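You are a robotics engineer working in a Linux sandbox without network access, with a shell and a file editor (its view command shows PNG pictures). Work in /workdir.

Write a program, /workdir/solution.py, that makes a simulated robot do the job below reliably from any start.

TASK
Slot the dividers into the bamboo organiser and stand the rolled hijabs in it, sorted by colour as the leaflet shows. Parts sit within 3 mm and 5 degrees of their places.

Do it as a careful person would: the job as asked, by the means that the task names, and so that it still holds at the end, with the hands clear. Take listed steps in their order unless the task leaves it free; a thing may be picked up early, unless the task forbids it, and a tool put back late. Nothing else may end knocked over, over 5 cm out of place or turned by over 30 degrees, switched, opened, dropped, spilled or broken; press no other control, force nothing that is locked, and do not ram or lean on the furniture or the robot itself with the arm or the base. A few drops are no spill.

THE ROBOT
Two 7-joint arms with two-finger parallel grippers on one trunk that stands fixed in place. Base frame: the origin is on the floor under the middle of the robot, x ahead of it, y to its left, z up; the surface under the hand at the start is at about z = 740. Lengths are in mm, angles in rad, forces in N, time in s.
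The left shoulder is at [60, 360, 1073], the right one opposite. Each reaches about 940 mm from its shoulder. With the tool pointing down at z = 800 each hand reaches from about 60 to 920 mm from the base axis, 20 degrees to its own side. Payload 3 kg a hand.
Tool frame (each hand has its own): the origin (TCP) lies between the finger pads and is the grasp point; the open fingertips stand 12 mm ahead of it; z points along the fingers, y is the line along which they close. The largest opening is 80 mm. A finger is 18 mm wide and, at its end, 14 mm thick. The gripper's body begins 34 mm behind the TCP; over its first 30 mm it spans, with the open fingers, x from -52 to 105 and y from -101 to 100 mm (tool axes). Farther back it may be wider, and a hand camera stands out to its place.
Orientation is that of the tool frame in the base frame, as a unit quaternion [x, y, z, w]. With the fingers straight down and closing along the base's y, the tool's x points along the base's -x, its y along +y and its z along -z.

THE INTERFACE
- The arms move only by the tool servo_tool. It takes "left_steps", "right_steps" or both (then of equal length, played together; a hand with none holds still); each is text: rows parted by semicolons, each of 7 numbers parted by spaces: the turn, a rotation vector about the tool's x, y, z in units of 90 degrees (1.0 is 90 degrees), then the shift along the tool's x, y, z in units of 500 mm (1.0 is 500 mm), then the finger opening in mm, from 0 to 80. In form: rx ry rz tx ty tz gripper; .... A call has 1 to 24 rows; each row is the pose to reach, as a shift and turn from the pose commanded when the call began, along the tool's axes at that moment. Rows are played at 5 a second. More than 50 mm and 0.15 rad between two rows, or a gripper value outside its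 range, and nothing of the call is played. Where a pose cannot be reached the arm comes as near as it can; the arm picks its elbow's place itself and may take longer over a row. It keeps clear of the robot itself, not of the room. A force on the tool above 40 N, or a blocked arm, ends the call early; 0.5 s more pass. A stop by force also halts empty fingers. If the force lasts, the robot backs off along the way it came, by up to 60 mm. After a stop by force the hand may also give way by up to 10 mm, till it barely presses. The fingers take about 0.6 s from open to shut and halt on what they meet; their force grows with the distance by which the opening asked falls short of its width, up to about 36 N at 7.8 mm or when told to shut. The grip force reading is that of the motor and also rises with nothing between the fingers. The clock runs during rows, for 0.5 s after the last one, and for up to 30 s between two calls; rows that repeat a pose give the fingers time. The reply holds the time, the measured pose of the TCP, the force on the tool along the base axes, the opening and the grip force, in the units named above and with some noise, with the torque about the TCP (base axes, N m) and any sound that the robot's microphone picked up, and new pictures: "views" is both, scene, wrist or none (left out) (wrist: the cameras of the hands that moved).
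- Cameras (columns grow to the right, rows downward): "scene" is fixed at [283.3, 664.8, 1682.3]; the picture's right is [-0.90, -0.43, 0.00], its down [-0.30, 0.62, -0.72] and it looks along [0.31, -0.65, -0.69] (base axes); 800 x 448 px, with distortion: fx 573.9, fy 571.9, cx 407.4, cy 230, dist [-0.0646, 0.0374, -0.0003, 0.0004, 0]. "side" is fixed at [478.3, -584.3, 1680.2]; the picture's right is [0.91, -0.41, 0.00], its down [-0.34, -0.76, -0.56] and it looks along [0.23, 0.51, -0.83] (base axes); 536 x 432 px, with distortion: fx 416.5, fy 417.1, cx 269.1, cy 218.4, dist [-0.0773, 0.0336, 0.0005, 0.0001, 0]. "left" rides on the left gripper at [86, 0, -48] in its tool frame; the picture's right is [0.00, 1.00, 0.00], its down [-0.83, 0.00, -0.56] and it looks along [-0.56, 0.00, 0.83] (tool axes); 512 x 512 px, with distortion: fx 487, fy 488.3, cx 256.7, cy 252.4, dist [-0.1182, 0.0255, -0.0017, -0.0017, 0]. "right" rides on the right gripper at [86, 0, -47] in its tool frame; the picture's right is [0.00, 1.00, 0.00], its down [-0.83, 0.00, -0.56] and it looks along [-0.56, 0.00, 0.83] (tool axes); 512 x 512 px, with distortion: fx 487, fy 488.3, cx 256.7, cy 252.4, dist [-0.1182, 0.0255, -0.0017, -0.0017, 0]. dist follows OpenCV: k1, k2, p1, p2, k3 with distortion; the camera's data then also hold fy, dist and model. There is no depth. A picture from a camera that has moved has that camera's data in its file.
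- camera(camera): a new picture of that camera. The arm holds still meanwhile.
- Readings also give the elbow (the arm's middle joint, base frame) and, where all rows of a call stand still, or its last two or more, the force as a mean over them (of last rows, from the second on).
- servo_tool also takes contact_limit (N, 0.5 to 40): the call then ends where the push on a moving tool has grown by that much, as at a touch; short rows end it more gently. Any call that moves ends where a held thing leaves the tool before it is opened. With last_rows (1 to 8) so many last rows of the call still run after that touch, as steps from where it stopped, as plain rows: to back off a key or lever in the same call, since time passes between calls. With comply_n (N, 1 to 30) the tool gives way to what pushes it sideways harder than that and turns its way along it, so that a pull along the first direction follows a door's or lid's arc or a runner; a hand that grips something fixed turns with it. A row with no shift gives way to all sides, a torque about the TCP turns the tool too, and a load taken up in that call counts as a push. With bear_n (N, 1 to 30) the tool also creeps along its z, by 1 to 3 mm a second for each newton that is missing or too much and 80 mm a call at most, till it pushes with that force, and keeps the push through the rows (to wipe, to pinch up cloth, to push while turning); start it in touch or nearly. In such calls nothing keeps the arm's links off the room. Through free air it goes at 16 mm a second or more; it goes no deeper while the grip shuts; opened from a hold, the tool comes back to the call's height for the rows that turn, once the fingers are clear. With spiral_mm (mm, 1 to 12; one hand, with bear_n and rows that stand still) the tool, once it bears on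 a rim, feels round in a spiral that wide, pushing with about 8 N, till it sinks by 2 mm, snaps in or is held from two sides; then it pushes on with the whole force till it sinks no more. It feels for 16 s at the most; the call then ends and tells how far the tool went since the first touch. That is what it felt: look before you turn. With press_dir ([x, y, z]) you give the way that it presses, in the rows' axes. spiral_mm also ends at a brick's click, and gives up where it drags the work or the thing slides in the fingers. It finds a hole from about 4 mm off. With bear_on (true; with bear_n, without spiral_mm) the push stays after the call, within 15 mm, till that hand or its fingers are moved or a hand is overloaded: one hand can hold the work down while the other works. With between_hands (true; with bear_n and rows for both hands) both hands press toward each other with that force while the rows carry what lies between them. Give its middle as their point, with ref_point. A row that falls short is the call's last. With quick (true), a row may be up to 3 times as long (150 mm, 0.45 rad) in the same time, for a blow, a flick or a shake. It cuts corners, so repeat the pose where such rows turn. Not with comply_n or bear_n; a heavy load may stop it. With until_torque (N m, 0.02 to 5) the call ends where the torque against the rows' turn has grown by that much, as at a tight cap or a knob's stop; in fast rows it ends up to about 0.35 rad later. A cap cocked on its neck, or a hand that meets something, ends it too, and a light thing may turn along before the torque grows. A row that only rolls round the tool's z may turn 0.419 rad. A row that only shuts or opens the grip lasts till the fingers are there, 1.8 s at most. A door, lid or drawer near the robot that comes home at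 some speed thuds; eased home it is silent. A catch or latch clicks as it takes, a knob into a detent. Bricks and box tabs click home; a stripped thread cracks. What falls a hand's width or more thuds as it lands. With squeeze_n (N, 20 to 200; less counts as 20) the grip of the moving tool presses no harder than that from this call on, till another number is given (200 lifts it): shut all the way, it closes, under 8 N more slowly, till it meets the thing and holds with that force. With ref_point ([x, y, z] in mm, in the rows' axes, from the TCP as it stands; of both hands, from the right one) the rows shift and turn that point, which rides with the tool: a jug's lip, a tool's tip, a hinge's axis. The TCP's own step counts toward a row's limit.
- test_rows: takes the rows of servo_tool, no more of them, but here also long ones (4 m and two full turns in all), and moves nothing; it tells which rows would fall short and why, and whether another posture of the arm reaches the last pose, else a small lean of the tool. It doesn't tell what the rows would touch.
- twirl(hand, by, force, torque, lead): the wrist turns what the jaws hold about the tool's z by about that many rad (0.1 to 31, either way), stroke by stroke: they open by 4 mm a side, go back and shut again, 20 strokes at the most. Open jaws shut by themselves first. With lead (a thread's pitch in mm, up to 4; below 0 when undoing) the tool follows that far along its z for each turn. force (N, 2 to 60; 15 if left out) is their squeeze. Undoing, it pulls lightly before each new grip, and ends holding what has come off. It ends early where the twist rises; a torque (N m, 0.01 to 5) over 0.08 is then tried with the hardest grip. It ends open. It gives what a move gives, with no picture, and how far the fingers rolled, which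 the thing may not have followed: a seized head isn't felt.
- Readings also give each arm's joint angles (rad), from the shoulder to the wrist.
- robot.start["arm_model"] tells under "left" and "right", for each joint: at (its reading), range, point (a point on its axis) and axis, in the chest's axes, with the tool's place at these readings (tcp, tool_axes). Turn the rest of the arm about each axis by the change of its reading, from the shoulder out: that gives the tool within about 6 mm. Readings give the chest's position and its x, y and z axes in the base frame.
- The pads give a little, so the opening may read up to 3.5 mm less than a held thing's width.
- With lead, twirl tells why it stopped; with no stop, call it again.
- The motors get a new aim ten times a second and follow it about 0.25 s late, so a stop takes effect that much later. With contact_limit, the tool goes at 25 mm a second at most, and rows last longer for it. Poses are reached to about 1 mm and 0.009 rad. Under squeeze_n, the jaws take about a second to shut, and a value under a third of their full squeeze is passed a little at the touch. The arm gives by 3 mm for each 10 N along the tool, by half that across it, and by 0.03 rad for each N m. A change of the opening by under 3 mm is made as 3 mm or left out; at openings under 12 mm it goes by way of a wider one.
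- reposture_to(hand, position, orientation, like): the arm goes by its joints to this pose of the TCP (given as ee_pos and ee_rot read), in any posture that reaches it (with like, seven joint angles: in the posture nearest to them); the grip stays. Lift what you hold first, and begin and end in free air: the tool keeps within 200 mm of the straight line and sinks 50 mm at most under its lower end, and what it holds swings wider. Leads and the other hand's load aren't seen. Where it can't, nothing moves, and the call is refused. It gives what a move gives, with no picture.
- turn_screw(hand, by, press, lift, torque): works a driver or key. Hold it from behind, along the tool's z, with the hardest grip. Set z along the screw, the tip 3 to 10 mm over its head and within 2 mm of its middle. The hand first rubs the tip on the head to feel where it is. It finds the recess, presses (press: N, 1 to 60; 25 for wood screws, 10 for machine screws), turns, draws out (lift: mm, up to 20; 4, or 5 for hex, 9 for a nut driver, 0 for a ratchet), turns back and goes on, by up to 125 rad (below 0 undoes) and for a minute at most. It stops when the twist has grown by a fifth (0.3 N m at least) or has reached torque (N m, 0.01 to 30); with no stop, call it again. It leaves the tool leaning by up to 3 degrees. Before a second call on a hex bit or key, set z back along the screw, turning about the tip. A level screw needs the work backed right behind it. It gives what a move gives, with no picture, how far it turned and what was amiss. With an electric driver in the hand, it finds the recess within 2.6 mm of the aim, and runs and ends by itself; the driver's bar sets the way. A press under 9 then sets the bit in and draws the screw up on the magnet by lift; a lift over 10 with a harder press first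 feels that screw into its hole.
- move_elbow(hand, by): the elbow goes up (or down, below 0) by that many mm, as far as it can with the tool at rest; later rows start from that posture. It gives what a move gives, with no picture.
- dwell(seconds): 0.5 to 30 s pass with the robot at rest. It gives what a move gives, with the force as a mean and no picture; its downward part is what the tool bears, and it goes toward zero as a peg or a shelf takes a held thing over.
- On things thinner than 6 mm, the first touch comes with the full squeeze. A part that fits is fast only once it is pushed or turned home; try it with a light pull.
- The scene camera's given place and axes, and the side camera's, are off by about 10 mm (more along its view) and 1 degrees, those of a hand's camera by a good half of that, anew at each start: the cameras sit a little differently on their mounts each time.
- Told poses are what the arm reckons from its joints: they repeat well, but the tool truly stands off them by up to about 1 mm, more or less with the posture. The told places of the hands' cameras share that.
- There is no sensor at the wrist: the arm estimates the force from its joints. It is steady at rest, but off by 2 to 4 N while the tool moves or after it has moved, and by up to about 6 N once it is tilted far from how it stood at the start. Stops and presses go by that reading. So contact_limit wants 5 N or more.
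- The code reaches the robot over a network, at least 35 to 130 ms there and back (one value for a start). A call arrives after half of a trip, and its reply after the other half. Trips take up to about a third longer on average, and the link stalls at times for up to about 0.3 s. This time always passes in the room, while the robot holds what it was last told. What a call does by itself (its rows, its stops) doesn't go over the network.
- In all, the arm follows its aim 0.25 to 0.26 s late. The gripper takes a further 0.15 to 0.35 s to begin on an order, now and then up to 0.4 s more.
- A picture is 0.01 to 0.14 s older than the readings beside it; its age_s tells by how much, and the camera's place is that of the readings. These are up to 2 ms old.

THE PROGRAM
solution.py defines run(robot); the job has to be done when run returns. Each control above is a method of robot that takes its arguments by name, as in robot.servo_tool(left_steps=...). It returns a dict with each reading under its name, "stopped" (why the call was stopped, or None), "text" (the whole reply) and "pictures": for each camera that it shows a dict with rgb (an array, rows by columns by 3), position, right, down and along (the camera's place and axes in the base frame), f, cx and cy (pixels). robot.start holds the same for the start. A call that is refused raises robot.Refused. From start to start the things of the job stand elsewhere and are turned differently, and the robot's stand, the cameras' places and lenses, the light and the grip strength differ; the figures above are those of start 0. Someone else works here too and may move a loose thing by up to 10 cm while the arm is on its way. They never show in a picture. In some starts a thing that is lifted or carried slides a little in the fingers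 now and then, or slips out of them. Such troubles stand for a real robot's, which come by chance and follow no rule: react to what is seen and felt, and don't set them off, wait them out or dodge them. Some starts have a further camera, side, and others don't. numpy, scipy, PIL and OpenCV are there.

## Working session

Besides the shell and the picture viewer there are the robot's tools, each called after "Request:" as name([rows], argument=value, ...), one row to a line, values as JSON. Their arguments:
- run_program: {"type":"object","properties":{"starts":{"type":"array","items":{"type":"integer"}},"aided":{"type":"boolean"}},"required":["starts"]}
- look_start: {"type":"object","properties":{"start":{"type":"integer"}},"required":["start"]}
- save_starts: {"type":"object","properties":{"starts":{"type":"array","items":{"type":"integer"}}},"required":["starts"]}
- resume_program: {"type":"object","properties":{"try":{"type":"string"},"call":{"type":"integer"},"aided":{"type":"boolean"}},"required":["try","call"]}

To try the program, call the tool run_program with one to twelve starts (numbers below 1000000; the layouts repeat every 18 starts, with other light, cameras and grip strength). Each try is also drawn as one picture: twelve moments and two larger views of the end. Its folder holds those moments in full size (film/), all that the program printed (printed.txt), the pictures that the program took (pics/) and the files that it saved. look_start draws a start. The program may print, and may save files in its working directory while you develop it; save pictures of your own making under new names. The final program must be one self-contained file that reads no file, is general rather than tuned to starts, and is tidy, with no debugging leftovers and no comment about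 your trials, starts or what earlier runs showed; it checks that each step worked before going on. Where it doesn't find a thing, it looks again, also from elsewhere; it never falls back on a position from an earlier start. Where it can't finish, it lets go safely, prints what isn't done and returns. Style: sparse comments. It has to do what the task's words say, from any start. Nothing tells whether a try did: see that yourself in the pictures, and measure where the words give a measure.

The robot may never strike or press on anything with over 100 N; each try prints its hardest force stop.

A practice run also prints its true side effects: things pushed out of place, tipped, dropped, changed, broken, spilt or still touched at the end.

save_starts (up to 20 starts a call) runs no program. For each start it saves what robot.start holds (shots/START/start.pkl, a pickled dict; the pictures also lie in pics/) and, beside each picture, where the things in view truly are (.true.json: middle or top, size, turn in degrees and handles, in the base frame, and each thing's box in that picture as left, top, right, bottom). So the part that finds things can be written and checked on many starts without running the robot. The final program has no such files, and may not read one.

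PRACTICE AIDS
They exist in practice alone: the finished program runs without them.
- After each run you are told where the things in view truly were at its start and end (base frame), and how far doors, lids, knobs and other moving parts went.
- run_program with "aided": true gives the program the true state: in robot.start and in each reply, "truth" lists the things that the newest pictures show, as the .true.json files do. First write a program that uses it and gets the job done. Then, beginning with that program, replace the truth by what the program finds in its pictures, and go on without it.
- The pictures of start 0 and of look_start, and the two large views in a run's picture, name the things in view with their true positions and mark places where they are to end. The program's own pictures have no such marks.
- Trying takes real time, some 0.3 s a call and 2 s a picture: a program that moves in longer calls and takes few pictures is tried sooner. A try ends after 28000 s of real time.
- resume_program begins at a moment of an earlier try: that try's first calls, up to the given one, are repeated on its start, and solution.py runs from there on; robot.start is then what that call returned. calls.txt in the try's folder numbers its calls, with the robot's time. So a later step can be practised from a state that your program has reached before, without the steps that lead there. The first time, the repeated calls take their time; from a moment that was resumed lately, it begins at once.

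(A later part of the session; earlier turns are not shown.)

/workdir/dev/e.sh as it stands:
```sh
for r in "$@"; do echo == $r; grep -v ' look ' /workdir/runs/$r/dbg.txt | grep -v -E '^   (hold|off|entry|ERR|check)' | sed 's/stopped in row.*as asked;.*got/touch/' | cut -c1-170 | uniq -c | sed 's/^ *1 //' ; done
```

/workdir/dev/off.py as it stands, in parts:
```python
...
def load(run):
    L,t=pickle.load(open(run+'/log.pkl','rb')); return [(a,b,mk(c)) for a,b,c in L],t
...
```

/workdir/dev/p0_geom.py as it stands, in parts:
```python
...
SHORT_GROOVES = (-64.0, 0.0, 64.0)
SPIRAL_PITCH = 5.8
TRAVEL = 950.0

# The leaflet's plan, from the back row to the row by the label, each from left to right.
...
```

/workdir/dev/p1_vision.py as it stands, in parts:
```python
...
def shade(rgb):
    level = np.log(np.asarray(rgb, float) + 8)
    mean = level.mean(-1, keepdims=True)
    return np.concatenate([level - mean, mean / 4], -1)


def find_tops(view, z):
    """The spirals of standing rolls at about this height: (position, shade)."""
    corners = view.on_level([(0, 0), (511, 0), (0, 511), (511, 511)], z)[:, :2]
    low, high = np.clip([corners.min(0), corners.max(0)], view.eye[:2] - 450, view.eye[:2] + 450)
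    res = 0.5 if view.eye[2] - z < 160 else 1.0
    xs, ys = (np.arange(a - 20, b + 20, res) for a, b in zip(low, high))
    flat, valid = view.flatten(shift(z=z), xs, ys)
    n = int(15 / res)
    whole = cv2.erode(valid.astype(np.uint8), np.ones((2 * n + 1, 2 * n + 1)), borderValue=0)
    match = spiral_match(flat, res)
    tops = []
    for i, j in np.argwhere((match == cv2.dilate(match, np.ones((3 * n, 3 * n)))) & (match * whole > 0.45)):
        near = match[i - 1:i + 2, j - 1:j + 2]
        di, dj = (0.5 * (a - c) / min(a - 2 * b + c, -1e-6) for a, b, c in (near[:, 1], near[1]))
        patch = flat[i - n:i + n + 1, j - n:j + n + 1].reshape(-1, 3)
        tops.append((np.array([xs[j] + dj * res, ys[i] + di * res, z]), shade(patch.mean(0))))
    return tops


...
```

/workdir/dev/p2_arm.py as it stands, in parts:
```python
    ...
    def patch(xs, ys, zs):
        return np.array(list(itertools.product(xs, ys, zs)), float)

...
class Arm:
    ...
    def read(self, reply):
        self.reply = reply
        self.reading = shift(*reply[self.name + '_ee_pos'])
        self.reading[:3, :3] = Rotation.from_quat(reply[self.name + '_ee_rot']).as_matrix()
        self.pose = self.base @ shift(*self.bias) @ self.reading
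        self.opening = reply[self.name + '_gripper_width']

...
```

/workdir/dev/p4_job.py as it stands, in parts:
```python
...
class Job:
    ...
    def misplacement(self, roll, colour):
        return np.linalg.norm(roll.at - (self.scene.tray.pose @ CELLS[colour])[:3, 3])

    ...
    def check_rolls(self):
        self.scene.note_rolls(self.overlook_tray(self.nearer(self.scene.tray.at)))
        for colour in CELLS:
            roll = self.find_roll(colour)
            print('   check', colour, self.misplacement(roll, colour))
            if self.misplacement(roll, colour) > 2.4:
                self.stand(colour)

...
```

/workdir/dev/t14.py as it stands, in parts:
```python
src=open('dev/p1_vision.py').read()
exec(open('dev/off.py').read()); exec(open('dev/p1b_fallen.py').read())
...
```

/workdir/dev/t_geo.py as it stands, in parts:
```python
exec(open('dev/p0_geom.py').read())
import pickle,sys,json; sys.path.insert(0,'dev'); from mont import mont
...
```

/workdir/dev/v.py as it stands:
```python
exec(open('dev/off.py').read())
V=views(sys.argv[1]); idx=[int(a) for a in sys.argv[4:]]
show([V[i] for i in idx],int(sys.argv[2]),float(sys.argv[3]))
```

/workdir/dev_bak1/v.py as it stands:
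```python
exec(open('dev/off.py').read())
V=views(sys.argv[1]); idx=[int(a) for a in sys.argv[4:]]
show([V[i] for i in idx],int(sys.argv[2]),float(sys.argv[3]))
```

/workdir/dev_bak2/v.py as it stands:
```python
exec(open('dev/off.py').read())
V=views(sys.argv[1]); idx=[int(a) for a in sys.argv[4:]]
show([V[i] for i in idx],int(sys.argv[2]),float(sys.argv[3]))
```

```bash
cd /workdir && python3 - <<'E'
p='dev/p0_geom.py'; s=open(p).read()
s=s.replace("SPIRAL_PITCH = 5.8\n","SPIRAL_PITCH = 5.8\nSPIRAL_BIAS = np.array([0.0, 0.55, 0.0])\n")
open(p,'w').write(s)
p='dev/p1_vision.py'; s=open(p).read()
s=s.replace("tops.append((np.array([xs[j] + dj * res, ys[i] + di * res, z]), shade(patch.mean(0))))","tops.append(((xs[j] + dj * res, ys[i] + di * res, z) - SPIRAL_BIAS, shade(patch.mean(0))))")
open(p,'w').write(s)
p='dev/p4_job.py'; s=open(p).read()
s=s.replace("self.misplacement(roll, colour) > 2.4","self.misplacement(roll, colour) > 2.1")
open(p,'w').write(s)
E
sh mk.sh dbg.py; cat dev/drop.py dev/exD.py; sh dev/e.sh 022_start4; ls runs/022_start4 runs/022_start4/film; grep -c look runs/022_start4/dbg.txt; grep -n "" runs/022_start4/dbg.txt | sed -n 18,75p | cut -c1-100
```

```text
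1969 ../solution.py

# forced drops for practice: _DROPS = {number of the carry: share of the way}
_DROPS = {}; _CARRY = [0]; _RNG = []
_take0, _move1 = Arm.take, Arm.move
def _dtake(self, thing):
    _take0(self, thing); _CARRY[0] += 1; self._drop = _DROPS.pop(_CARRY[0], None)
def _fmove(self, *stops, **k):
    if self.held and getattr(self, '_drop', None) is not None and len(stops) >= 2:
        poses = [self.aim]
        for stop in stops: poses += self.between(poses[-1], stop, 45)
        n = int(np.clip(round(self._drop * (len(poses) - 1)), 0, len(poses) - 1)); self._drop = None
        print('   FORCED DROP', type(self.held).__name__, n, len(poses) - 1, poses[n][:3, 3])
        held, self.held = self.held, None
        if n > 1: _move1(self, *poses[1:n], step=60)
        _move1(self, *poses[max(n, 1) if n else 0:n + 2], grip=70, step=60)
        self.held = held
        return _move1(self, grip=0)
    return _move1(self, *stops, **k)
Arm.take, Arm.move = _dtake, _fmove
_insert = Job.insert; _SEEN = set()
def _xinsert(self, arm, groove):
    if not _RNG: _RNG.append(np.random.default_rng(int(abs(self.scene.tray.at[0]) * 100)))
    n = len(self.scene.tray.dividers)
    if n not in _SEEN:
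        _SEEN.add(n); arm._drop = _RNG[0].choice([0, 0.1, _RNG[0].uniform(0.1, 1), _RNG[0].uniform(0.1, 1)])
    return _insert(self, arm, groove)
Job.insert = _xinsert
Job.stand = Job.check_rolls = lambda *a: None
== 022_start4
   hover left 0.74 92 16.0 0 (np.float64(0.3739811385975145), np.float64(0.026207033525086593))
   FORCED DROP Divider 1 9 [770.1 153.3 867.6]
  NOTE slot (True,) it slipped out of the fingers
   seated 0.1 476 [ 0.   0.8 15.6  0.   1.   0.2]
  NOTE slot (True,) it wasn't found
   seated 0.18 309 [ 0.1  0.  15.3  0.   2.4  0.3]
  NOTE slot (True,) it wasn't found
   seated 0.11 385 [ 0.1  0.7 20.2  0.   1.4  0.9]
  NOTE slot (True,) it wasn't found
   seated 0.11 386 [ 0.   0.4 18.8  0.   0.1  0.1]
  !! call 155 left _fmove stopped: touch [411.2  59.5 814.4] [-0.4, -0.7, 0.7] 47.5  [0.342, 0.293, 0.319, 2.513, -0.255, 0.361, 0.497]
  !! call 175 left _fmove stopped: touch [410.1 160.2 814.9] [1.2, 0.6, -0.1] 47.5  [0.75, 0.171, -0.204, 2.71, 0.131, 0.26, -0.365]
  NOTE slot (True,) it wasn't found
   seated 0.11 379 [ 0.1  0.1 19.1  0.   0.3  0.4]
  !! call 219 left _fmove stopped: stopped in row 15 (left hand): the arm was blocked (forearm on something outside); the commanded pose is now the measured one [790.1 25
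  NOTE slot (True,) the grip missed it
   seated 0.08 462 [ 0.1  0.4 19.2  0.   0.9  0.2]
  NOTE slot (True,) it wasn't found
   seated 0.12 387 [ 0.1  0.3 19.6  0.   0.7  0.8]
  NOTE slot (True,) it wasn't found
Not done: slotting divider 1, slotting divider 2, slotting divider 3, slotting divider 4, slotting divider 5, standing the green hijab, standing the teal hijab, standing 
runs/022_start4:
calls.pkl
calls.txt
dbg.txt
film
film.png
log.pkl
pics
printed.txt
solution.py

runs/022_start4/film:
00_0s.png
01_28s.png
02_46s.png
03_73s.png
04_100s.png
05_138s.png
06_197s.png
07_236s.png
08_324s.png
09_402s.png
10_486s.png
11_601s.png
107
18:  #17 look right call 40 view [ 0.2 -0.2  0.1  2.2  0.1  1.6  0.3]
19:  #18 look left call 43 view [ 0.3  0.4 -0.   1.7  0.   1.   0.3]
20:  #19 look left call 45 view [0.4 0.5 0.1 1.4 0.2 1.6 0.5]
21:  #20 look left call 48 pinch [ 0.1  0.8  0.2  1.3 -0.2  1.  -1.3]
22:   hover left 0.74 92 16.0 0 (np.float64(0.3739811385975145), np.float64(0.026207033525086593))
23:   FORCED DROP Divider 1 9 [770.1 153.3 867.6]
24:  NOTE slot (True,) it slipped out of the fingers
25:  #21 look left call 60 view [0.2 0.5 0.3 1.4 0.1 1.6 0.6]
26:  #22 look left call 62 view [ 0.4  0.6  0.1  1.3 -0.1  1.3  1.6]
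27:  #23 look left call 64 view [ 0.1  0.6  0.2  1.2 -0.1  1.6  0.4]
28:  #24 look left call 66 view [ 0.   0.1  0.3  2.  -0.1  0.9  0.1]
29:  #25 look left call 68 view [-0.1  0.5  0.3  1.4 -0.2  1.2 -1.3]
30:  #26 look left call 70 view [ 0.1  0.8  0.4  0.9 -0.4  1.4 -2. ]
31:   seated 0.1 476 [ 0.   0.8 15.6  0.   1.   0.2]
32:  #27 look left call 72 view [ 0.2  0.5  0.1  1.5 -0.1  1.1  0.4]
33:  #28 look left call 74 view [ 0.2  0.4  0.1  1.7 -0.1  1.   0.3]
34:  #29 look left call 76 view [ 0.3  0.6  0.2  1.4 -0.1  1.1  0.5]
35:  #30 look left call 78 view [ 0.   0.4  0.1  1.8 -0.   1.   0.1]
36:  #31 look right call 81 view [ 0.3  0.5  0.1  1.6 -0.1  1.   0.4]
37:  #32 look right call 83 view [ 0.1  0.4  0.1  1.8 -0.   1.   0.2]
38:  NOTE slot (True,) it wasn't found
39:  #33 look left call 87 view [0.3 0.5 0.3 1.4 0.1 1.6 0.5]
40:  #34 look left call 89 view [ 0.4  0.8  0.1  1.  -0.   1.4  1.5]
41:  #35 look left call 91 view [ 0.2  0.6  0.2  1.2 -0.1  1.5  0.4]
42:  #36 look left call 93 view [ 0.1  0.2  0.2  1.9 -0.1  0.9  0.1]
43:  #37 look left call 95 view [-0.1  0.7  0.3  1.2 -0.2  1.3 -1.3]
44:  #38 look left call 97 view [ 0.   0.8  0.3  1.  -0.3  1.5 -1.3]
45:   seated 0.18 309 [ 0.1  0.  15.3  0.   2.4  0.3]
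46:  #39 look left call 99 view [ 0.2  0.4  0.1  1.7 -0.1  1.   0.3]
47:  #40 look left call 101 view [ 0.3  0.6  0.2  1.4 -0.1  1.1  0.5]
48:  #41 look left call 103 view [-0.   0.4  0.1  1.8 -0.   1.   0.1]
49:  #42 look right call 106 view [ 0.3  0.5  0.1  1.6 -0.1  1.   0.4]
50:  #43 look right call 108 view [ 0.1  0.4  0.1  1.8 -0.   1.   0.2]
51:  NOTE slot (True,) it wasn't found
52:  #44 look left call 112 view [0.3 0.5 0.3 1.4 0.1 1.6 0.5]
53:  #45 look left call 114 view [ 0.4  0.6  0.1  1.3 -0.   1.3  1.5]
54:  #46 look left call 116 view [ 0.1  0.6  0.2  1.1 -0.   1.6  0.3]
55:  #47 look left call 118 view [ 0.   0.1  0.2  2.  -0.   0.9  0. ]
56:  #48 look left call 120 view [-0.2  0.6  0.3  1.3 -0.2  1.3 -1.3]
57:  #49 look left call 122 view [-0.   0.7  0.4  1.1 -0.5  1.2 -2.2]
58:   seated 0.11 385 [ 0.1  0.7 20.2  0.   1.4  0.9]
59:  #50 look left call 125 view [ 0.2  0.4  0.1  1.7 -0.1  1.   0.3]
60:  #51 look left call 127 view [ 0.4  0.6  0.2  1.4 -0.1  1.1  0.5]
61:  #52 look left call 129 view [ 0.   0.4  0.1  1.8 -0.   1.   0.1]
62:  #53 look right call 132 view [ 0.2  0.5  0.2  1.6 -0.1  1.   0.4]
63:  #54 look right call 134 view [ 0.1  0.4  0.1  1.8 -0.1  1.   0.2]
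64:  NOTE slot (True,) it wasn't found
65:  #55 look left call 138 view [0.3 0.5 0.3 1.4 0.1 1.6 0.5]
66:  #56 look left call 140 view [ 0.4  0.6  0.1  1.3 -0.   1.3  1.5]
67:  #57 look left call 142 view [ 0.1  0.6  0.2  1.1 -0.   1.6  0.3]
68:  #58 look left call 144 view [-0.   0.1  0.3  2.  -0.   0.9  0. ]
69:  #59 look left call 146 view [-0.1  0.6  0.3  1.3 -0.2  1.3 -1.3]
70:  #60 look left call 148 view [ 0.   0.7  0.4  1.1 -0.5  1.2 -2.2]
71:   seated 0.11 386 [ 0.   0.4 18.8  0.   0.1  0.1]
72:  #61 look left call 150 fetch_roll [ 0.   0.5  0.2  1.9 -0.1  0.8 -0.5]
73:  !! call 155 left _fmove stopped: stopped in row 14 (left hand): the force on the tool changed b
74:  #62 look left call 160 view [ 0.3 -0.3  0.7  2.4  0.2  1.   1.6]
75:  #63 look left call 162 view [0.3 0.  0.3 2.  0.3 1.6 0.5]
```

```bash
cd /workdir && python3 dev/v.py 022_start4 3 0.85 21 22 23 24 25 26; python3 - <<'E'
import pickle,numpy as np
np.set_printoptions(precision=2,suppress=True)
print(pickle.load(open('/tmp/d4.pkl','rb')))
E
```

```text
[[ -0.1    0.77   0.63 785.69]
 [ -0.99  -0.08  -0.07 135.51]
 [  0.    -0.64   0.77 778.74]
 [  0.     0.     0.     1.  ]]
```

View /workdir/pics/a.png

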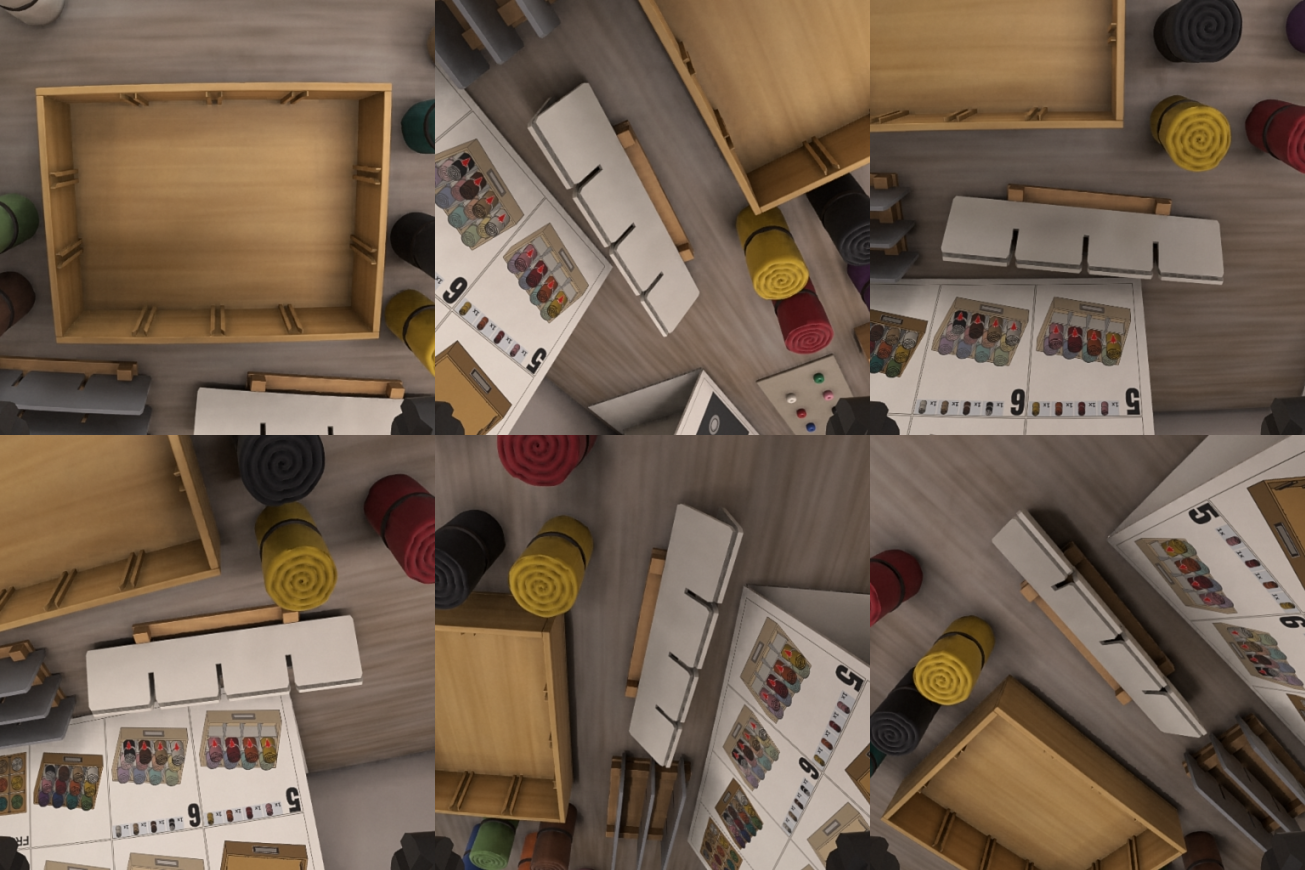

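Request:
run_program(starts=[112,113,114,115,116,117,118,119,120,121,122,123], aided=true)

```text
start 112: the program ran to its end; ended at 640 s after 419 calls; force stops 0; side effects: none; picture: runs/024_start112/film.png
truly, at the start (base frame, mm): bamboo organiser middle [580.0, 33.0, 772.0], turned -90.0 degrees; long divider middle [768.0, 140.0, 775.0], turned -96.0 degrees; long divider middle [803.0, 136.0, 775.0], turned -96.0 degrees; short divider middle [745.0, -128.0, 775.0], turned -92.0 degrees; short divider middle [780.0, -129.0, 775.0], turned -92.0 degrees; short divider middle [815.0, -131.0, 775.0], turned -92.0 degrees; rolled hijab middle [588.0, -156.0, 786.0], turned 18.0 degrees; rolled hijab middle [510.0, 227.0, 786.0], turned -94.0 degrees; rolled hijab middle [549.0, -240.0, 786.0], turned -169.0 degrees; rolled hijab middle [601.0, 338.0, 786.0], turned 171.0 degrees; rolled hijab middle [687.0, 220.0, 786.0], turned 44.0 degrees; rolled hijab middle [627.0, -252.0, 786.0], turned 11.0 degrees; rolled hijab middle [690.0, 310.0, 786.0], turned -125.0 degrees; rolled hijab middle [697.0, -356.0, 786.0], turned -140.0 degrees; rolled hijab middle [392.0, -121.0, 786.0], turned 93.0 degrees; rolled hijab middle [435.0, 249.0, 786.0], turned 147.0 degrees
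truly, at the end (base frame, mm): bamboo organiser middle [580.0, 33.0, 772.0], turned -90.0 degrees; long divider middle [613.0, 33.0, 774.0], turned -90.0 degrees; long divider middle [549.0, 33.0, 774.0], turned -90.0 degrees; short divider middle [581.0, 97.0, 774.0], turned 180.0 degrees; short divider middle [581.0, 33.0, 774.0], turned 180.0 degrees; short divider middle [582.0, -31.0, 774.0], turned 180.0 degrees; rolled hijab middle [646.0, 129.0, 791.0], turned 18.0 degrees; rolled hijab middle [645.0, 65.0, 791.0], turned -94.0 degrees; rolled hijab middle [647.0, 1.0, 791.0], turned -154.0 degrees; rolled hijab middle [644.0, -64.0, 791.0], turned 155.0 degrees; rolled hijab middle [581.0, 129.0, 791.0], turned -31.0 degrees; rolled hijab middle [582.0, 65.0, 791.0], turned 58.0 degrees; rolled hijab middle [581.0, 0.0, 791.0], turned -169.0 degrees; rolled hijab middle [581.0, -63.0, 791.0], turned -109.0 degrees; rolled hijab middle [517.0, 129.0, 791.0], turned 78.0 degrees; rolled hijab middle [516.0, 65.0, 791.0], turned 132.0 degrees
  NOTE _dstand ('orange',) it has been moved
  NOTE _dstand ('black',) it doesn't stand in the middle of its cell
FINAL 10 2.1
END 640.2 632.9

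start 113: the program ran to its end; ended at 699 s after 451 calls; force stops 0; side effects: none; picture: runs/024_start113/film.png
truly, at the start (base frame, mm): bamboo organiser middle [650.0, 26.0, 772.0], turned -90.0 degrees; long divider middle [809.0, 149.0, 775.0], turned -86.0 degrees; long divider middle [844.0, 151.0, 775.0], turned -86.0 degrees; short divider middle [792.0, -110.0, 775.0], turned -90.0 degrees; short divider middle [827.0, -110.0, 775.0], turned -90.0 degrees; short divider middle [862.0, -110.0, 775.0], turned -90.0 degrees; rolled hijab middle [657.0, -160.0, 786.0], turned 19.0 degrees; rolled hijab middle [459.0, 93.0, 786.0], turned -112.0 degrees; rolled hijab middle [650.0, -238.0, 786.0], turned -156.0 degrees; rolled hijab middle [659.0, 318.0, 786.0], turned 174.0 degrees; rolled hijab middle [740.0, 218.0, 786.0], turned 46.0 degrees; rolled hijab middle [528.0, -299.0, 786.0], turned -6.0 degrees; rolled hijab middle [786.0, 322.0, 786.0], turned -99.0 degrees; rolled hijab middle [802.0, -260.0, 786.0], turned -147.0 degrees; rolled hijab middle [485.0, -83.0, 786.0], turned 46.0 degrees; rolled hijab middle [413.0, 172.0, 786.0], turned -97.0 degrees
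truly, at the end (base frame, mm): bamboo organiser middle [650.0, 26.0, 772.0], turned -90.0 degrees; long divider middle [683.0, 26.0, 774.0], turned -90.0 degrees; long divider middle [619.0, 25.0, 774.0], turned -90.0 degrees; short divider middle [651.0, 89.0, 774.0], turned -180.0 degrees; short divider middle [652.0, 26.0, 774.0], turned -179.0 degrees; short divider middle [653.0, -38.0, 774.0], turned -180.0 degrees; rolled hijab middle [715.0, 123.0, 791.0], turned 94.0 degrees; rolled hijab middle [714.0, 58.0, 791.0], turned -98.0 degrees; rolled hijab middle [717.0, -6.0, 791.0], turned -126.0 degrees; rolled hijab middle [716.0, -70.0, 791.0], turned 114.0 degrees; rolled hijab middle [650.0, 123.0, 791.0], turned 61.0 degrees; rolled hijab middle [652.0, 58.0, 791.0], turned 9.0 degrees; rolled hijab middle [652.0, -5.0, 791.0], turned -113.0 degrees; rolled hijab middle [653.0, -71.0, 791.0], turned -131.0 degrees; rolled hijab middle [587.0, 122.0, 791.0], turned 91.0 degrees; rolled hijab middle [586.0, 58.0, 791.0], turned -97.0 degrees
  NOTE _dstand ('yellow',) it doesn't stand in the middle of its cell
  NOTE _dstand ('black',) it doesn't stand in the middle of its cell
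FINAL 10 1.9
END 699.1 691.6

start 114: the program ran to its end; ended at 649 s after 422 calls; force stops 0; side effects: none; picture: runs/024_start114/film.png
truly, at the start (base frame, mm): bamboo organiser middle [586.0, -20.0, 772.0], turned -90.0 degrees; long divider middle [780.0, 81.0, 775.0], turned -89.0 degrees; long divider middle [815.0, 82.0, 775.0], turned -89.0 degrees; short divider middle [748.0, -163.0, 775.0], turned -90.0 degrees; short divider middle [783.0, -163.0, 775.0], turned -90.0 degrees; short divider middle [818.0, -163.0, 775.0], turned -90.0 degrees; rolled hijab middle [579.0, -205.0, 786.0], turned -122.0 degrees; rolled hijab middle [405.0, 95.0, 786.0], turned -63.0 degrees; rolled hijab middle [612.0, -337.0, 786.0], turned -132.0 degrees; rolled hijab middle [503.0, 191.0, 786.0], turned -7.0 degrees; rolled hijab middle [701.0, 189.0, 786.0], turned 38.0 degrees; rolled hijab middle [484.0, -262.0, 786.0], turned -5.0 degrees; rolled hijab middle [651.0, 289.0, 786.0], turned -122.0 degrees; rolled hijab middle [719.0, -319.0, 786.0], turned -134.0 degrees; rolled hijab middle [387.0, -200.0, 786.0], turned -117.0 degrees; rolled hijab middle [393.0, 215.0, 786.0], turned 80.0 degrees
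truly, at the end (base frame, mm): bamboo organiser middle [586.0, -20.0, 772.0], turned -90.0 degrees; long divider middle [619.0, -20.0, 774.0], turned -90.0 degrees; long divider middle [555.0, -20.0, 774.0], turned -90.0 degrees; short divider middle [587.0, 44.0, 774.0], turned 180.0 degrees; short divider middle [587.0, -20.0, 774.0], turned 180.0 degrees; short divider middle [587.0, -85.0, 774.0], turned 0.0 degrees; rolled hijab middle [652.0, 76.0, 791.0], turned -137.0 degrees; rolled hijab middle [652.0, 11.0, 791.0], turned -106.0 degrees; rolled hijab middle [652.0, -52.0, 791.0], turned -102.0 degrees; rolled hijab middle [651.0, -116.0, 791.0], turned -8.0 degrees; rolled hijab middle [587.0, 77.0, 791.0], turned 38.0 degrees; rolled hijab middle [588.0, 13.0, 791.0], turned 25.0 degrees; rolled hijab middle [587.0, -51.0, 791.0], turned -92.0 degrees; rolled hijab middle [587.0, -117.0, 791.0], turned -149.0 degrees; rolled hijab middle [523.0, 76.0, 791.0], turned -117.0 degrees; rolled hijab middle [523.0, 12.0, 791.0], turned 80.0 degrees
  NOTE _dstand ('teal',) it has been moved
  NOTE _dstand ('purple',) it isn't seen standing in its cell
FINAL 10 1.4
END 641.6 649.3

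start 115: the program ran to its end; ended at 693 s after 434 calls; force stops 0; side effects: none; picture: runs/024_start115/film.png
truly, at the start (base frame, mm): bamboo organiser middle [553.0, -100.0, 772.0], turned 6.0 degrees; long divider middle [762.0, 73.0, 775.0], turned -87.0 degrees; long divider middle [797.0, 75.0, 775.0], turned -87.0 degrees; short divider middle [737.0, -262.0, 775.0], turned -86.0 degrees; short divider middle [772.0, -259.0, 775.0], turned -86.0 degrees; short divider middle [807.0, -256.0, 775.0], turned -86.0 degrees; rolled hijab middle [530.0, -325.0, 786.0], turned -56.0 degrees; rolled hijab middle [395.0, 77.0, 786.0], turned -85.0 degrees; rolled hijab middle [579.0, -446.0, 786.0], turned -34.0 degrees; rolled hijab middle [613.0, 163.0, 786.0], turned -179.0 degrees; rolled hijab middle [687.0, 70.0, 786.0], turned 44.0 degrees; rolled hijab middle [478.0, -450.0, 786.0], turned -70.0 degrees; rolled hijab middle [699.0, 177.0, 786.0], turned -93.0 degrees; rolled hijab middle [740.0, -450.0, 786.0], turned -42.0 degrees; rolled hijab middle [378.0, -325.0, 786.0], turned -106.0 degrees; rolled hijab middle [522.0, 169.0, 786.0], turned 123.0 degrees
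truly, at the end (base frame, mm): bamboo organiser middle [553.0, -100.0, 772.0], turned 6.0 degrees; long divider middle [549.0, -67.0, 774.0], turned -174.0 degrees; long divider middle [557.0, -131.0, 774.0], turned 6.0 degrees; short divider middle [489.0, -106.0, 774.0], turned -84.0 degrees; short divider middle [553.0, -99.0, 774.0], turned -84.0 degrees; short divider middle [617.0, -92.0, 774.0], turned -84.0 degrees; rolled hijab middle [451.0, -46.0, 791.0], turned -23.0 degrees; rolled hijab middle [514.0, -38.0, 791.0], turned -64.0 degrees; rolled hijab middle [579.0, -31.0, 791.0], turned -28.0 degrees; rolled hijab middle [642.0, -26.0, 791.0], turned 173.0 degrees; rolled hijab middle [456.0, -109.0, 791.0], turned 81.0 degrees; rolled hijab middle [522.0, -103.0, 791.0], turned -18.0 degrees; rolled hijab middle [585.0, -96.0, 791.0], turned -94.0 degrees; rolled hijab middle [649.0, -89.0, 791.0], turned -6.0 degrees; rolled hijab middle [464.0, -173.0, 791.0], turned -54.0 degrees; rolled hijab middle [528.0, -167.0, 791.0], turned 144.0 degrees
  NOTE _dstand ('green',) it slipped out of the fingers
  NOTE _dstand ('red',) it doesn't stand in the middle of its cell
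FINAL 10 1.6
END 686.5 693.3

start 116: the program ran to its end; ended at 1131 s after 607 calls; force stops 0; side effects: none; picture: runs/024_start116/film.png
truly, at the start (base frame, mm): bamboo organiser middle [555.0, 27.0, 772.0], turned 179.0 degrees; long divider middle [819.0, 157.0, 775.0], turned -97.0 degrees; long divider middle [854.0, 153.0, 775.0], turned -97.0 degrees; short divider middle [792.0, -110.0, 775.0], turned -90.0 degrees; short divider middle [827.0, -110.0, 775.0], turned -90.0 degrees; short divider middle [862.0, -110.0, 775.0], turned -90.0 degrees; rolled hijab middle [661.0, -161.0, 786.0], turned 8.0 degrees; rolled hijab middle [585.0, 203.0, 786.0], turned -89.0 degrees; rolled hijab middle [611.0, -261.0, 786.0], turned -127.0 degrees; rolled hijab middle [570.0, 329.0, 786.0], turned -6.0 degrees; rolled hijab middle [745.0, 190.0, 786.0], turned 50.0 degrees; rolled hijab middle [478.0, -261.0, 786.0], turned -58.0 degrees; rolled hijab middle [748.0, 355.0, 786.0], turned 76.0 degrees; rolled hijab middle [816.0, -273.0, 786.0], turned -48.0 degrees; rolled hijab middle [585.0, -166.0, 786.0], turned -83.0 degrees; rolled hijab middle [471.0, 215.0, 786.0], turned -172.0 degrees
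truly, at the end (base frame, mm): bamboo organiser middle [555.0, 27.0, 772.0], turned 179.0 degrees; long divider middle [555.0, -5.0, 774.0], turned -1.0 degrees; long divider middle [556.0, 59.0, 774.0], turned -1.0 degrees; short divider middle [619.0, 26.0, 774.0], turned -91.0 degrees; short divider middle [555.0, 27.0, 774.0], turned -91.0 degrees; short divider middle [491.0, 27.0, 774.0], turned -91.0 degrees; rolled hijab middle [651.0, -39.0, 791.0], turned 22.0 degrees; rolled hijab middle [586.0, -39.0, 791.0], turned -179.0 degrees; rolled hijab middle [523.0, -37.0, 791.0], turned -143.0 degrees; rolled hijab middle [458.0, -37.0, 791.0], turned -52.0 degrees; rolled hijab middle [651.0, 25.0, 791.0], turned 49.0 degrees; rolled hijab middle [588.0, 26.0, 791.0], turned -44.0 degrees; rolled hijab middle [523.0, 27.0, 791.0], turned 45.0 degrees; rolled hijab middle [459.0, 29.0, 791.0], turned -3.0 degrees; rolled hijab middle [653.0, 90.0, 791.0], turned -99.0 degrees; rolled hijab middle [587.0, 90.0, 791.0], turned -172.0 degrees
  NOTE slot (False,) it wasn't found
  NOTE slot (False,) it wasn't found
  NOTE _dstand ('orange',) it doesn't stand in the middle of its cell
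FINAL 10 2.0
END 1130.8 1121.4

start 117: the program ran to its end; ended at 795 s after 513 calls; force stops 0; side effects: none; picture: runs/024_start117/film.png
truly, at the start (base frame, mm): bamboo organiser middle [649.0, 34.0, 772.0], turned -90.0 degrees; long divider middle [821.0, 136.0, 775.0], turned -89.0 degrees; long divider middle [856.0, 136.0, 775.0], turned -89.0 degrees; short divider middle [792.0, -110.0, 775.0], turned -90.0 degrees; short divider middle [827.0, -110.0, 775.0], turned -90.0 degrees; short divider middle [862.0, -110.0, 775.0], turned -90.0 degrees; rolled hijab middle [642.0, -160.0, 786.0], turned -163.0 degrees; rolled hijab middle [425.0, 199.0, 786.0], turned 82.0 degrees; rolled hijab middle [647.0, -241.0, 786.0], turned -155.0 degrees; rolled hijab middle [524.0, 291.0, 786.0], turned 58.0 degrees; rolled hijab middle [737.0, 222.0, 786.0], turned 51.0 degrees; rolled hijab middle [530.0, -237.0, 786.0], turned -141.0 degrees; rolled hijab middle [796.0, 321.0, 786.0], turned 169.0 degrees; rolled hijab middle [799.0, -256.0, 786.0], turned -126.0 degrees; rolled hijab middle [437.0, -64.0, 786.0], turned 8.0 degrees; rolled hijab middle [618.0, 387.0, 786.0], turned 46.0 degrees
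truly, at the end (base frame, mm): bamboo organiser middle [649.0, 34.0, 772.0], turned -90.0 degrees; long divider middle [682.0, 34.0, 774.0], turned -90.0 degrees; long divider middle [618.0, 34.0, 774.0], turned -90.0 degrees; short divider middle [650.0, 98.0, 774.0], turned -180.0 degrees; short divider middle [649.0, 34.0, 774.0], turned -180.0 degrees; short divider middle [650.0, -29.0, 774.0], turned -180.0 degrees; rolled hijab middle [714.0, 130.0, 791.0], turned -163.0 degrees; rolled hijab middle [715.0, 66.0, 791.0], turned 37.0 degrees; rolled hijab middle [715.0, 2.0, 791.0], turned -139.0 degrees; rolled hijab middle [714.0, -63.0, 791.0], turned 14.0 degrees; rolled hijab middle [649.0, 130.0, 791.0], turned 67.0 degrees; rolled hijab middle [651.0, 66.0, 791.0], turned -125.0 degrees; rolled hijab middle [650.0, 2.0, 791.0], turned 155.0 degrees; rolled hijab middle [653.0, -61.0, 791.0], turned -80.0 degrees; rolled hijab middle [586.0, 132.0, 791.0], turned -7.0 degrees; rolled hijab middle [585.0, 66.0, 791.0], turned 106.0 degrees
  NOTE _dstand ('orange',) it doesn't stand in the middle of its cell
  NOTE _dstand ('pink',) it doesn't stand in the middle of its cell
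  NOTE _dstand ('brown',) it doesn't stand in the middle of its cell
FINAL 10 2.6
END 795.2 788.0

start 118: the program ran to its end; ended at 885 s after 525 calls; force stops 0; side effects: none; picture: runs/024_start118/film.png
truly, at the start (base frame, mm): bamboo organiser middle [656.0, 37.0, 772.0], turned -89.0 degrees; long divider middle [817.0, 142.0, 775.0], turned -93.0 degrees; long divider middle [852.0, 140.0, 775.0], turned -93.0 degrees; short divider middle [798.0, -95.0, 775.0], turned -93.0 degrees; short divider middle [833.0, -97.0, 775.0], turned -93.0 degrees; short divider middle [868.0, -99.0, 775.0], turned -93.0 degrees; rolled hijab middle [659.0, -149.0, 786.0], turned -2.0 degrees; rolled hijab middle [518.0, 257.0, 786.0], turned -121.0 degrees; rolled hijab middle [621.0, -293.0, 786.0], turned -58.0 degrees; rolled hijab middle [620.0, 393.0, 786.0], turned -115.0 degrees; rolled hijab middle [745.0, 247.0, 786.0], turned -125.0 degrees; rolled hijab middle [436.0, -264.0, 786.0], turned -129.0 degrees; rolled hijab middle [784.0, 386.0, 786.0], turned -81.0 degrees; rolled hijab middle [708.0, -233.0, 786.0], turned 5.0 degrees; rolled hijab middle [566.0, -209.0, 786.0], turned -54.0 degrees; rolled hijab middle [522.0, 346.0, 786.0], turned -26.0 degrees
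truly, at the end (base frame, mm): bamboo organiser middle [656.0, 37.0, 772.0], turned -89.0 degrees; long divider middle [688.0, 37.0, 774.0], turned -89.0 degrees; long divider middle [625.0, 36.0, 774.0], turned -89.0 degrees; short divider middle [655.0, 101.0, 774.0], turned -179.0 degrees; short divider middle [656.0, 37.0, 774.0], turned -180.0 degrees; short divider middle [657.0, -27.0, 774.0], turned 1.0 degrees; rolled hijab middle [720.0, 134.0, 791.0], turned 58.0 degrees; rolled hijab middle [720.0, 70.0, 791.0], turned -122.0 degrees; rolled hijab middle [721.0, 6.0, 791.0], turned 2.0 degrees; rolled hijab middle [722.0, -59.0, 791.0], turned -130.0 degrees; rolled hijab middle [656.0, 133.0, 791.0], turned -109.0 degrees; rolled hijab middle [657.0, 69.0, 791.0], turned -113.0 degrees; rolled hijab middle [656.0, 5.0, 791.0], turned -110.0 degrees; rolled hijab middle [657.0, -59.0, 791.0], turned 20.0 degrees; rolled hijab middle [592.0, 133.0, 791.0], turned -54.0 degrees; rolled hijab middle [592.0, 68.0, 791.0], turned -55.0 degrees
  NOTE slot (False,) it slipped out of the fingers
  NOTE _dstand ('teal',) it slipped out of the fingers
  NOTE _dstand ('tan',) it doesn't stand in the middle of its cell
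FINAL 10 1.3
END 884.6 875.5

start 119: the program ran to its end; ended at 650 s after 412 calls; force stops 0; side effects: none; picture: runs/024_start119/film.png
truly, at the start (base frame, mm): bamboo organiser middle [586.0, -70.0, 772.0], turned -90.0 degrees; long divider middle [779.0, 47.0, 775.0], turned -92.0 degrees; long divider middle [814.0, 46.0, 775.0], turned -92.0 degrees; short divider middle [742.0, -210.0, 775.0], turned -90.0 degrees; short divider middle [777.0, -210.0, 775.0], turned -90.0 degrees; short divider middle [812.0, -210.0, 775.0], turned -90.0 degrees; rolled hijab middle [602.0, -283.0, 786.0], turned 175.0 degrees; rolled hijab middle [432.0, 3.0, 786.0], turned -124.0 degrees; rolled hijab middle [640.0, -402.0, 786.0], turned 177.0 degrees; rolled hijab middle [549.0, 237.0, 786.0], turned 62.0 degrees; rolled hijab middle [711.0, 132.0, 786.0], turned 23.0 degrees; rolled hijab middle [453.0, -360.0, 786.0], turned -127.0 degrees; rolled hijab middle [708.0, 240.0, 786.0], turned -100.0 degrees; rolled hijab middle [775.0, -349.0, 786.0], turned -1.0 degrees; rolled hijab middle [417.0, -186.0, 786.0], turned -32.0 degrees; rolled hijab middle [414.0, 113.0, 786.0], turned -86.0 degrees
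truly, at the end (base frame, mm): bamboo organiser middle [586.0, -70.0, 772.0], turned -90.0 degrees; long divider middle [619.0, -70.0, 774.0], turned -90.0 degrees; long divider middle [555.0, -69.0, 774.0], turned -90.0 degrees; short divider middle [586.0, -6.0, 774.0], turned 180.0 degrees; short divider middle [587.0, -70.0, 774.0], turned 180.0 degrees; short divider middle [587.0, -134.0, 774.0], turned 180.0 degrees; rolled hijab middle [651.0, 27.0, 791.0], turned 174.0 degrees; rolled hijab middle [653.0, -38.0, 791.0], turned -139.0 degrees; rolled hijab middle [652.0, -102.0, 791.0], turned -169.0 degrees; rolled hijab middle [651.0, -166.0, 791.0], turned 47.0 degrees; rolled hijab middle [587.0, 27.0, 791.0], turned 98.0 degrees; rolled hijab middle [588.0, -38.0, 791.0], turned -96.0 degrees; rolled hijab middle [587.0, -102.0, 791.0], turned -115.0 degrees; rolled hijab middle [586.0, -165.0, 791.0], turned 29.0 degrees; rolled hijab middle [522.0, 28.0, 791.0], turned -17.0 degrees; rolled hijab middle [522.0, -38.0, 791.0], turned -71.0 degrees
  NOTE _dstand ('black',) it doesn't stand in the middle of its cell
FINAL 10 2.2
END 642.1 650.0

start 120: the program ran to its end; ended at 679 s after 435 calls; force stops 0; side effects: none; picture: runs/024_start120/film.png
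truly, at the start (base frame, mm): bamboo organiser middle [581.0, -16.0, 772.0], turned -88.0 degrees; long divider middle [746.0, 176.0, 775.0], turned -94.0 degrees; long divider middle [781.0, 173.0, 775.0], turned -94.0 degrees; short divider middle [742.0, -160.0, 775.0], turned -90.0 degrees; short divider middle [777.0, -160.0, 775.0], turned -90.0 degrees; short divider middle [812.0, -160.0, 775.0], turned -90.0 degrees; rolled hijab middle [607.0, -210.0, 786.0], turned 19.0 degrees; rolled hijab middle [379.0, 210.0, 786.0], turned 142.0 degrees; rolled hijab middle [580.0, -337.0, 786.0], turned -174.0 degrees; rolled hijab middle [498.0, 192.0, 786.0], turned -29.0 degrees; rolled hijab middle [680.0, 246.0, 786.0], turned 88.0 degrees; rolled hijab middle [400.0, -151.0, 786.0], turned -121.0 degrees; rolled hijab middle [674.0, 348.0, 786.0], turned -25.0 degrees; rolled hijab middle [765.0, -316.0, 786.0], turned 82.0 degrees; rolled hijab middle [506.0, -212.0, 786.0], turned -23.0 degrees; rolled hijab middle [432.0, 297.0, 786.0], turned 91.0 degrees
truly, at the end (base frame, mm): bamboo organiser middle [581.0, -16.0, 772.0], turned -88.0 degrees; long divider middle [614.0, -15.0, 774.0], turned -88.0 degrees; long divider middle [551.0, -17.0, 774.0], turned -88.0 degrees; short divider middle [579.0, 48.0, 774.0], turned -178.0 degrees; short divider middle [583.0, -15.0, 774.0], turned -178.0 degrees; short divider middle [585.0, -80.0, 774.0], turned -178.0 degrees; rolled hijab middle [642.0, 83.0, 791.0], turned 37.0 degrees; rolled hijab middle [646.0, 20.0, 791.0], turned 85.0 degrees; rolled hijab middle [648.0, -45.0, 791.0], turned -125.0 degrees; rolled hijab middle [650.0, -108.0, 791.0], turned -42.0 degrees; rolled hijab middle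 [578.0, 81.0, 791.0], turned 76.0 degrees; rolled hijab middle [581.0, 16.0, 791.0], turned -89.0 degrees; rolled hijab middle [584.0, -47.0, 791.0], turned -52.0 degrees; rolled hijab middle [586.0, -113.0, 791.0], turned 129.0 degrees; rolled hijab middle [515.0, 78.0, 791.0], turned -51.0 degrees; rolled hijab middle [516.0, 15.0, 791.0], turned 78.0 degrees
  NOTE slot (False,) it slipped out of the fingers
  NOTE _dstand ('blue',) it slipped out of the fingers
FINAL 10 1.9
END 670.8 678.8

start 121: the program ran to its end; ended at 694 s after 448 calls; force stops 0; side effects: none; picture: runs/024_start121/film.png
truly, at the start (base frame, mm): bamboo organiser middle [586.0, -20.0, 772.0], turned -90.0 degrees; long divider middle [767.0, 121.0, 775.0], turned -89.0 degrees; long divider middle [802.0, 121.0, 775.0], turned -89.0 degrees; short divider middle [742.0, -160.0, 775.0], turned -90.0 degrees; short divider middle [777.0, -160.0, 775.0], turned -90.0 degrees; short divider middle [812.0, -160.0, 775.0], turned -90.0 degrees; rolled hijab middle [588.0, -227.0, 786.0], turned -169.0 degrees; rolled hijab middle [530.0, 187.0, 786.0], turned -85.0 degrees; rolled hijab middle [599.0, -334.0, 786.0], turned 132.0 degrees; rolled hijab middle [554.0, 324.0, 786.0], turned 95.0 degrees; rolled hijab middle [689.0, 197.0, 786.0], turned 38.0 degrees; rolled hijab middle [497.0, -361.0, 786.0], turned 111.0 degrees; rolled hijab middle [704.0, 278.0, 786.0], turned -66.0 degrees; rolled hijab middle [695.0, -331.0, 786.0], turned -6.0 degrees; rolled hijab middle [503.0, -256.0, 786.0], turned -66.0 degrees; rolled hijab middle [446.0, 199.0, 786.0], turned -120.0 degrees
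truly, at the end (base frame, mm): bamboo organiser middle [586.0, -20.0, 772.0], turned -90.0 degrees; long divider middle [619.0, -20.0, 774.0], turned -90.0 degrees; long divider middle [555.0, -20.0, 774.0], turned -90.0 degrees; short divider middle [587.0, 43.0, 774.0], turned -180.0 degrees; short divider middle [587.0, -20.0, 774.0], turned -180.0 degrees; short divider middle [587.0, -84.0, 774.0], turned -180.0 degrees; rolled hijab middle [651.0, 76.0, 791.0], turned -169.0 degrees; rolled hijab middle [651.0, 12.0, 791.0], turned -84.0 degrees; rolled hijab middle [651.0, -52.0, 791.0], turned 163.0 degrees; rolled hijab middle [650.0, -116.0, 791.0], turned 80.0 degrees; rolled hijab middle [586.0, 77.0, 791.0], turned 38.0 degrees; rolled hijab middle [586.0, 13.0, 791.0], turned 125.0 degrees; rolled hijab middle [586.0, -53.0, 791.0], turned -111.0 degrees; rolled hijab middle [587.0, -116.0, 791.0], turned -21.0 degrees; rolled hijab middle [521.0, 76.0, 791.0], turned -66.0 degrees; rolled hijab middle [521.0, 12.0, 791.0], turned -123.0 degrees
  NOTE _dstand ('orange',) the grip missed it
  NOTE _dstand ('tan',) it slipped out of the fingers
  NOTE _dstand ('black',) it doesn't stand in the middle of its cell
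FINAL 10 1.9
END 686.1 694.2

start 122: the program ran to its end; ended at 626 s after 400 calls; force stops 0; side effects: none; picture: runs/024_start122/film.png
truly, at the start (base frame, mm): bamboo organiser middle [566.0, -131.0, 772.0], turned -11.0 degrees; long divider middle [817.0, 4.0, 775.0], turned -92.0 degrees; long divider middle [852.0, 3.0, 775.0], turned -92.0 degrees; short divider middle [792.0, -260.0, 775.0], turned -90.0 degrees; short divider middle [827.0, -260.0, 775.0], turned -90.0 degrees; short divider middle [862.0, -260.0, 775.0], turned -90.0 degrees; rolled hijab middle [660.0, -309.0, 786.0], turned 16.0 degrees; rolled hijab middle [453.0, 109.0, 786.0], turned -38.0 degrees; rolled hijab middle [645.0, -440.0, 786.0], turned -130.0 degrees; rolled hijab middle [644.0, 178.0, 786.0], turned -179.0 degrees; rolled hijab middle [743.0, 103.0, 786.0], turned 62.0 degrees; rolled hijab middle [378.0, -331.0, 786.0], turned -124.0 degrees; rolled hijab middle [764.0, 200.0, 786.0], turned 171.0 degrees; rolled hijab middle [833.0, -416.0, 786.0], turned 155.0 degrees; rolled hijab middle [515.0, -317.0, 786.0], turned -12.0 degrees; rolled hijab middle [570.0, 91.0, 786.0], turned 7.0 degrees
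truly, at the end (base frame, mm): bamboo organiser middle [566.0, -131.0, 772.0], turned -11.0 degrees; long divider middle [572.0, -98.0, 774.0], turned 169.0 degrees; long divider middle [560.0, -162.0, 774.0], turned 169.0 degrees; short divider middle [503.0, -118.0, 774.0], turned -101.0 degrees; short divider middle [566.0, -130.0, 774.0], turned -101.0 degrees; short divider middle [629.0, -142.0, 774.0], turned -101.0 degrees; rolled hijab middle [485.0, -48.0, 791.0], turned 3.0 degrees; rolled hijab middle [546.0, -62.0, 791.0], turned -49.0 degrees; rolled hijab middle [610.0, -73.0, 791.0], turned -111.0 degrees; rolled hijab middle [674.0, -86.0, 791.0], turned 156.0 degrees; rolled hijab middle [473.0, -112.0, 791.0], turned 51.0 degrees; rolled hijab middle [535.0, -124.0, 791.0], turned -60.0 degrees; rolled hijab middle [597.0, -136.0, 791.0], turned 145.0 degrees; rolled hijab middle [661.0, -148.0, 791.0], turned -171.0 degrees; rolled hijab middle [461.0, -175.0, 791.0], turned -9.0 degrees; rolled hijab middle [523.0, -186.0, 791.0], turned 11.0 degrees
  NOTE _dstand ('green',) it has been moved
  NOTE _dstand ('green',) it has been moved
FINAL 10 1.4
END 617.4 626.3

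start 123: the program ran to its end; ended at 637 s after 423 calls; force stops 0; side effects: none; picture: runs/024_start123/film.png
truly, at the start (base frame, mm): bamboo organiser middle [571.0, -74.0, 772.0], turned -91.0 degrees; long divider middle [767.0, 78.0, 775.0], turned -98.0 degrees; long divider middle [802.0, 74.0, 775.0], turned -98.0 degrees; short divider middle [742.0, -210.0, 775.0], turned -90.0 degrees; short divider middle [777.0, -210.0, 775.0], turned -90.0 degrees; short divider middle [812.0, -210.0, 775.0], turned -90.0 degrees; rolled hijab middle [569.0, -279.0, 786.0], turned 37.0 degrees; rolled hijab middle [390.0, 157.0, 786.0], turned -122.0 degrees; rolled hijab middle [557.0, -391.0, 786.0], turned 53.0 degrees; rolled hijab middle [621.0, 198.0, 786.0], turned 177.0 degrees; rolled hijab middle [675.0, 120.0, 786.0], turned 30.0 degrees; rolled hijab middle [348.0, -263.0, 786.0], turned -170.0 degrees; rolled hijab middle [708.0, 220.0, 786.0], turned -88.0 degrees; rolled hijab middle [721.0, -395.0, 786.0], turned 78.0 degrees; rolled hijab middle [337.0, -143.0, 786.0], turned 7.0 degrees; rolled hijab middle [627.0, 290.0, 786.0], turned -150.0 degrees
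truly, at the end (base frame, mm): bamboo organiser middle [571.0, -74.0, 772.0], turned -91.0 degrees; long divider middle [603.0, -74.0, 774.0], turned -91.0 degrees; long divider middle [539.0, -74.0, 774.0], turned -91.0 degrees; short divider middle [572.0, -10.0, 774.0], turned 180.0 degrees; short divider middle [571.0, -74.0, 774.0], turned 179.0 degrees; short divider middle [571.0, -138.0, 774.0], turned 180.0 degrees; rolled hijab middle [637.0, 22.0, 791.0], turned 52.0 degrees; rolled hijab middle [636.0, -42.0, 791.0], turned -123.0 degrees; rolled hijab middle [636.0, -106.0, 791.0], turned 82.0 degrees; rolled hijab middle [635.0, -171.0, 791.0], turned 177.0 degrees; rolled hijab middle [572.0, 23.0, 791.0], turned 45.0 degrees; rolled hijab middle [573.0, -42.0, 791.0], turned -170.0 degrees; rolled hijab middle [571.0, -106.0, 791.0], turned -134.0 degrees; rolled hijab middle [571.0, -170.0, 791.0], turned 138.0 degrees; rolled hijab middle [509.0, 24.0, 791.0], turned 36.0 degrees; rolled hijab middle [507.0, -42.0, 791.0], turned -166.0 degrees
  NOTE _dstand ('black',) it has been moved
  NOTE _dstand ('black',) it doesn't stand in the middle of its cell
FINAL 10 1.5
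END 629.4 636.8
```

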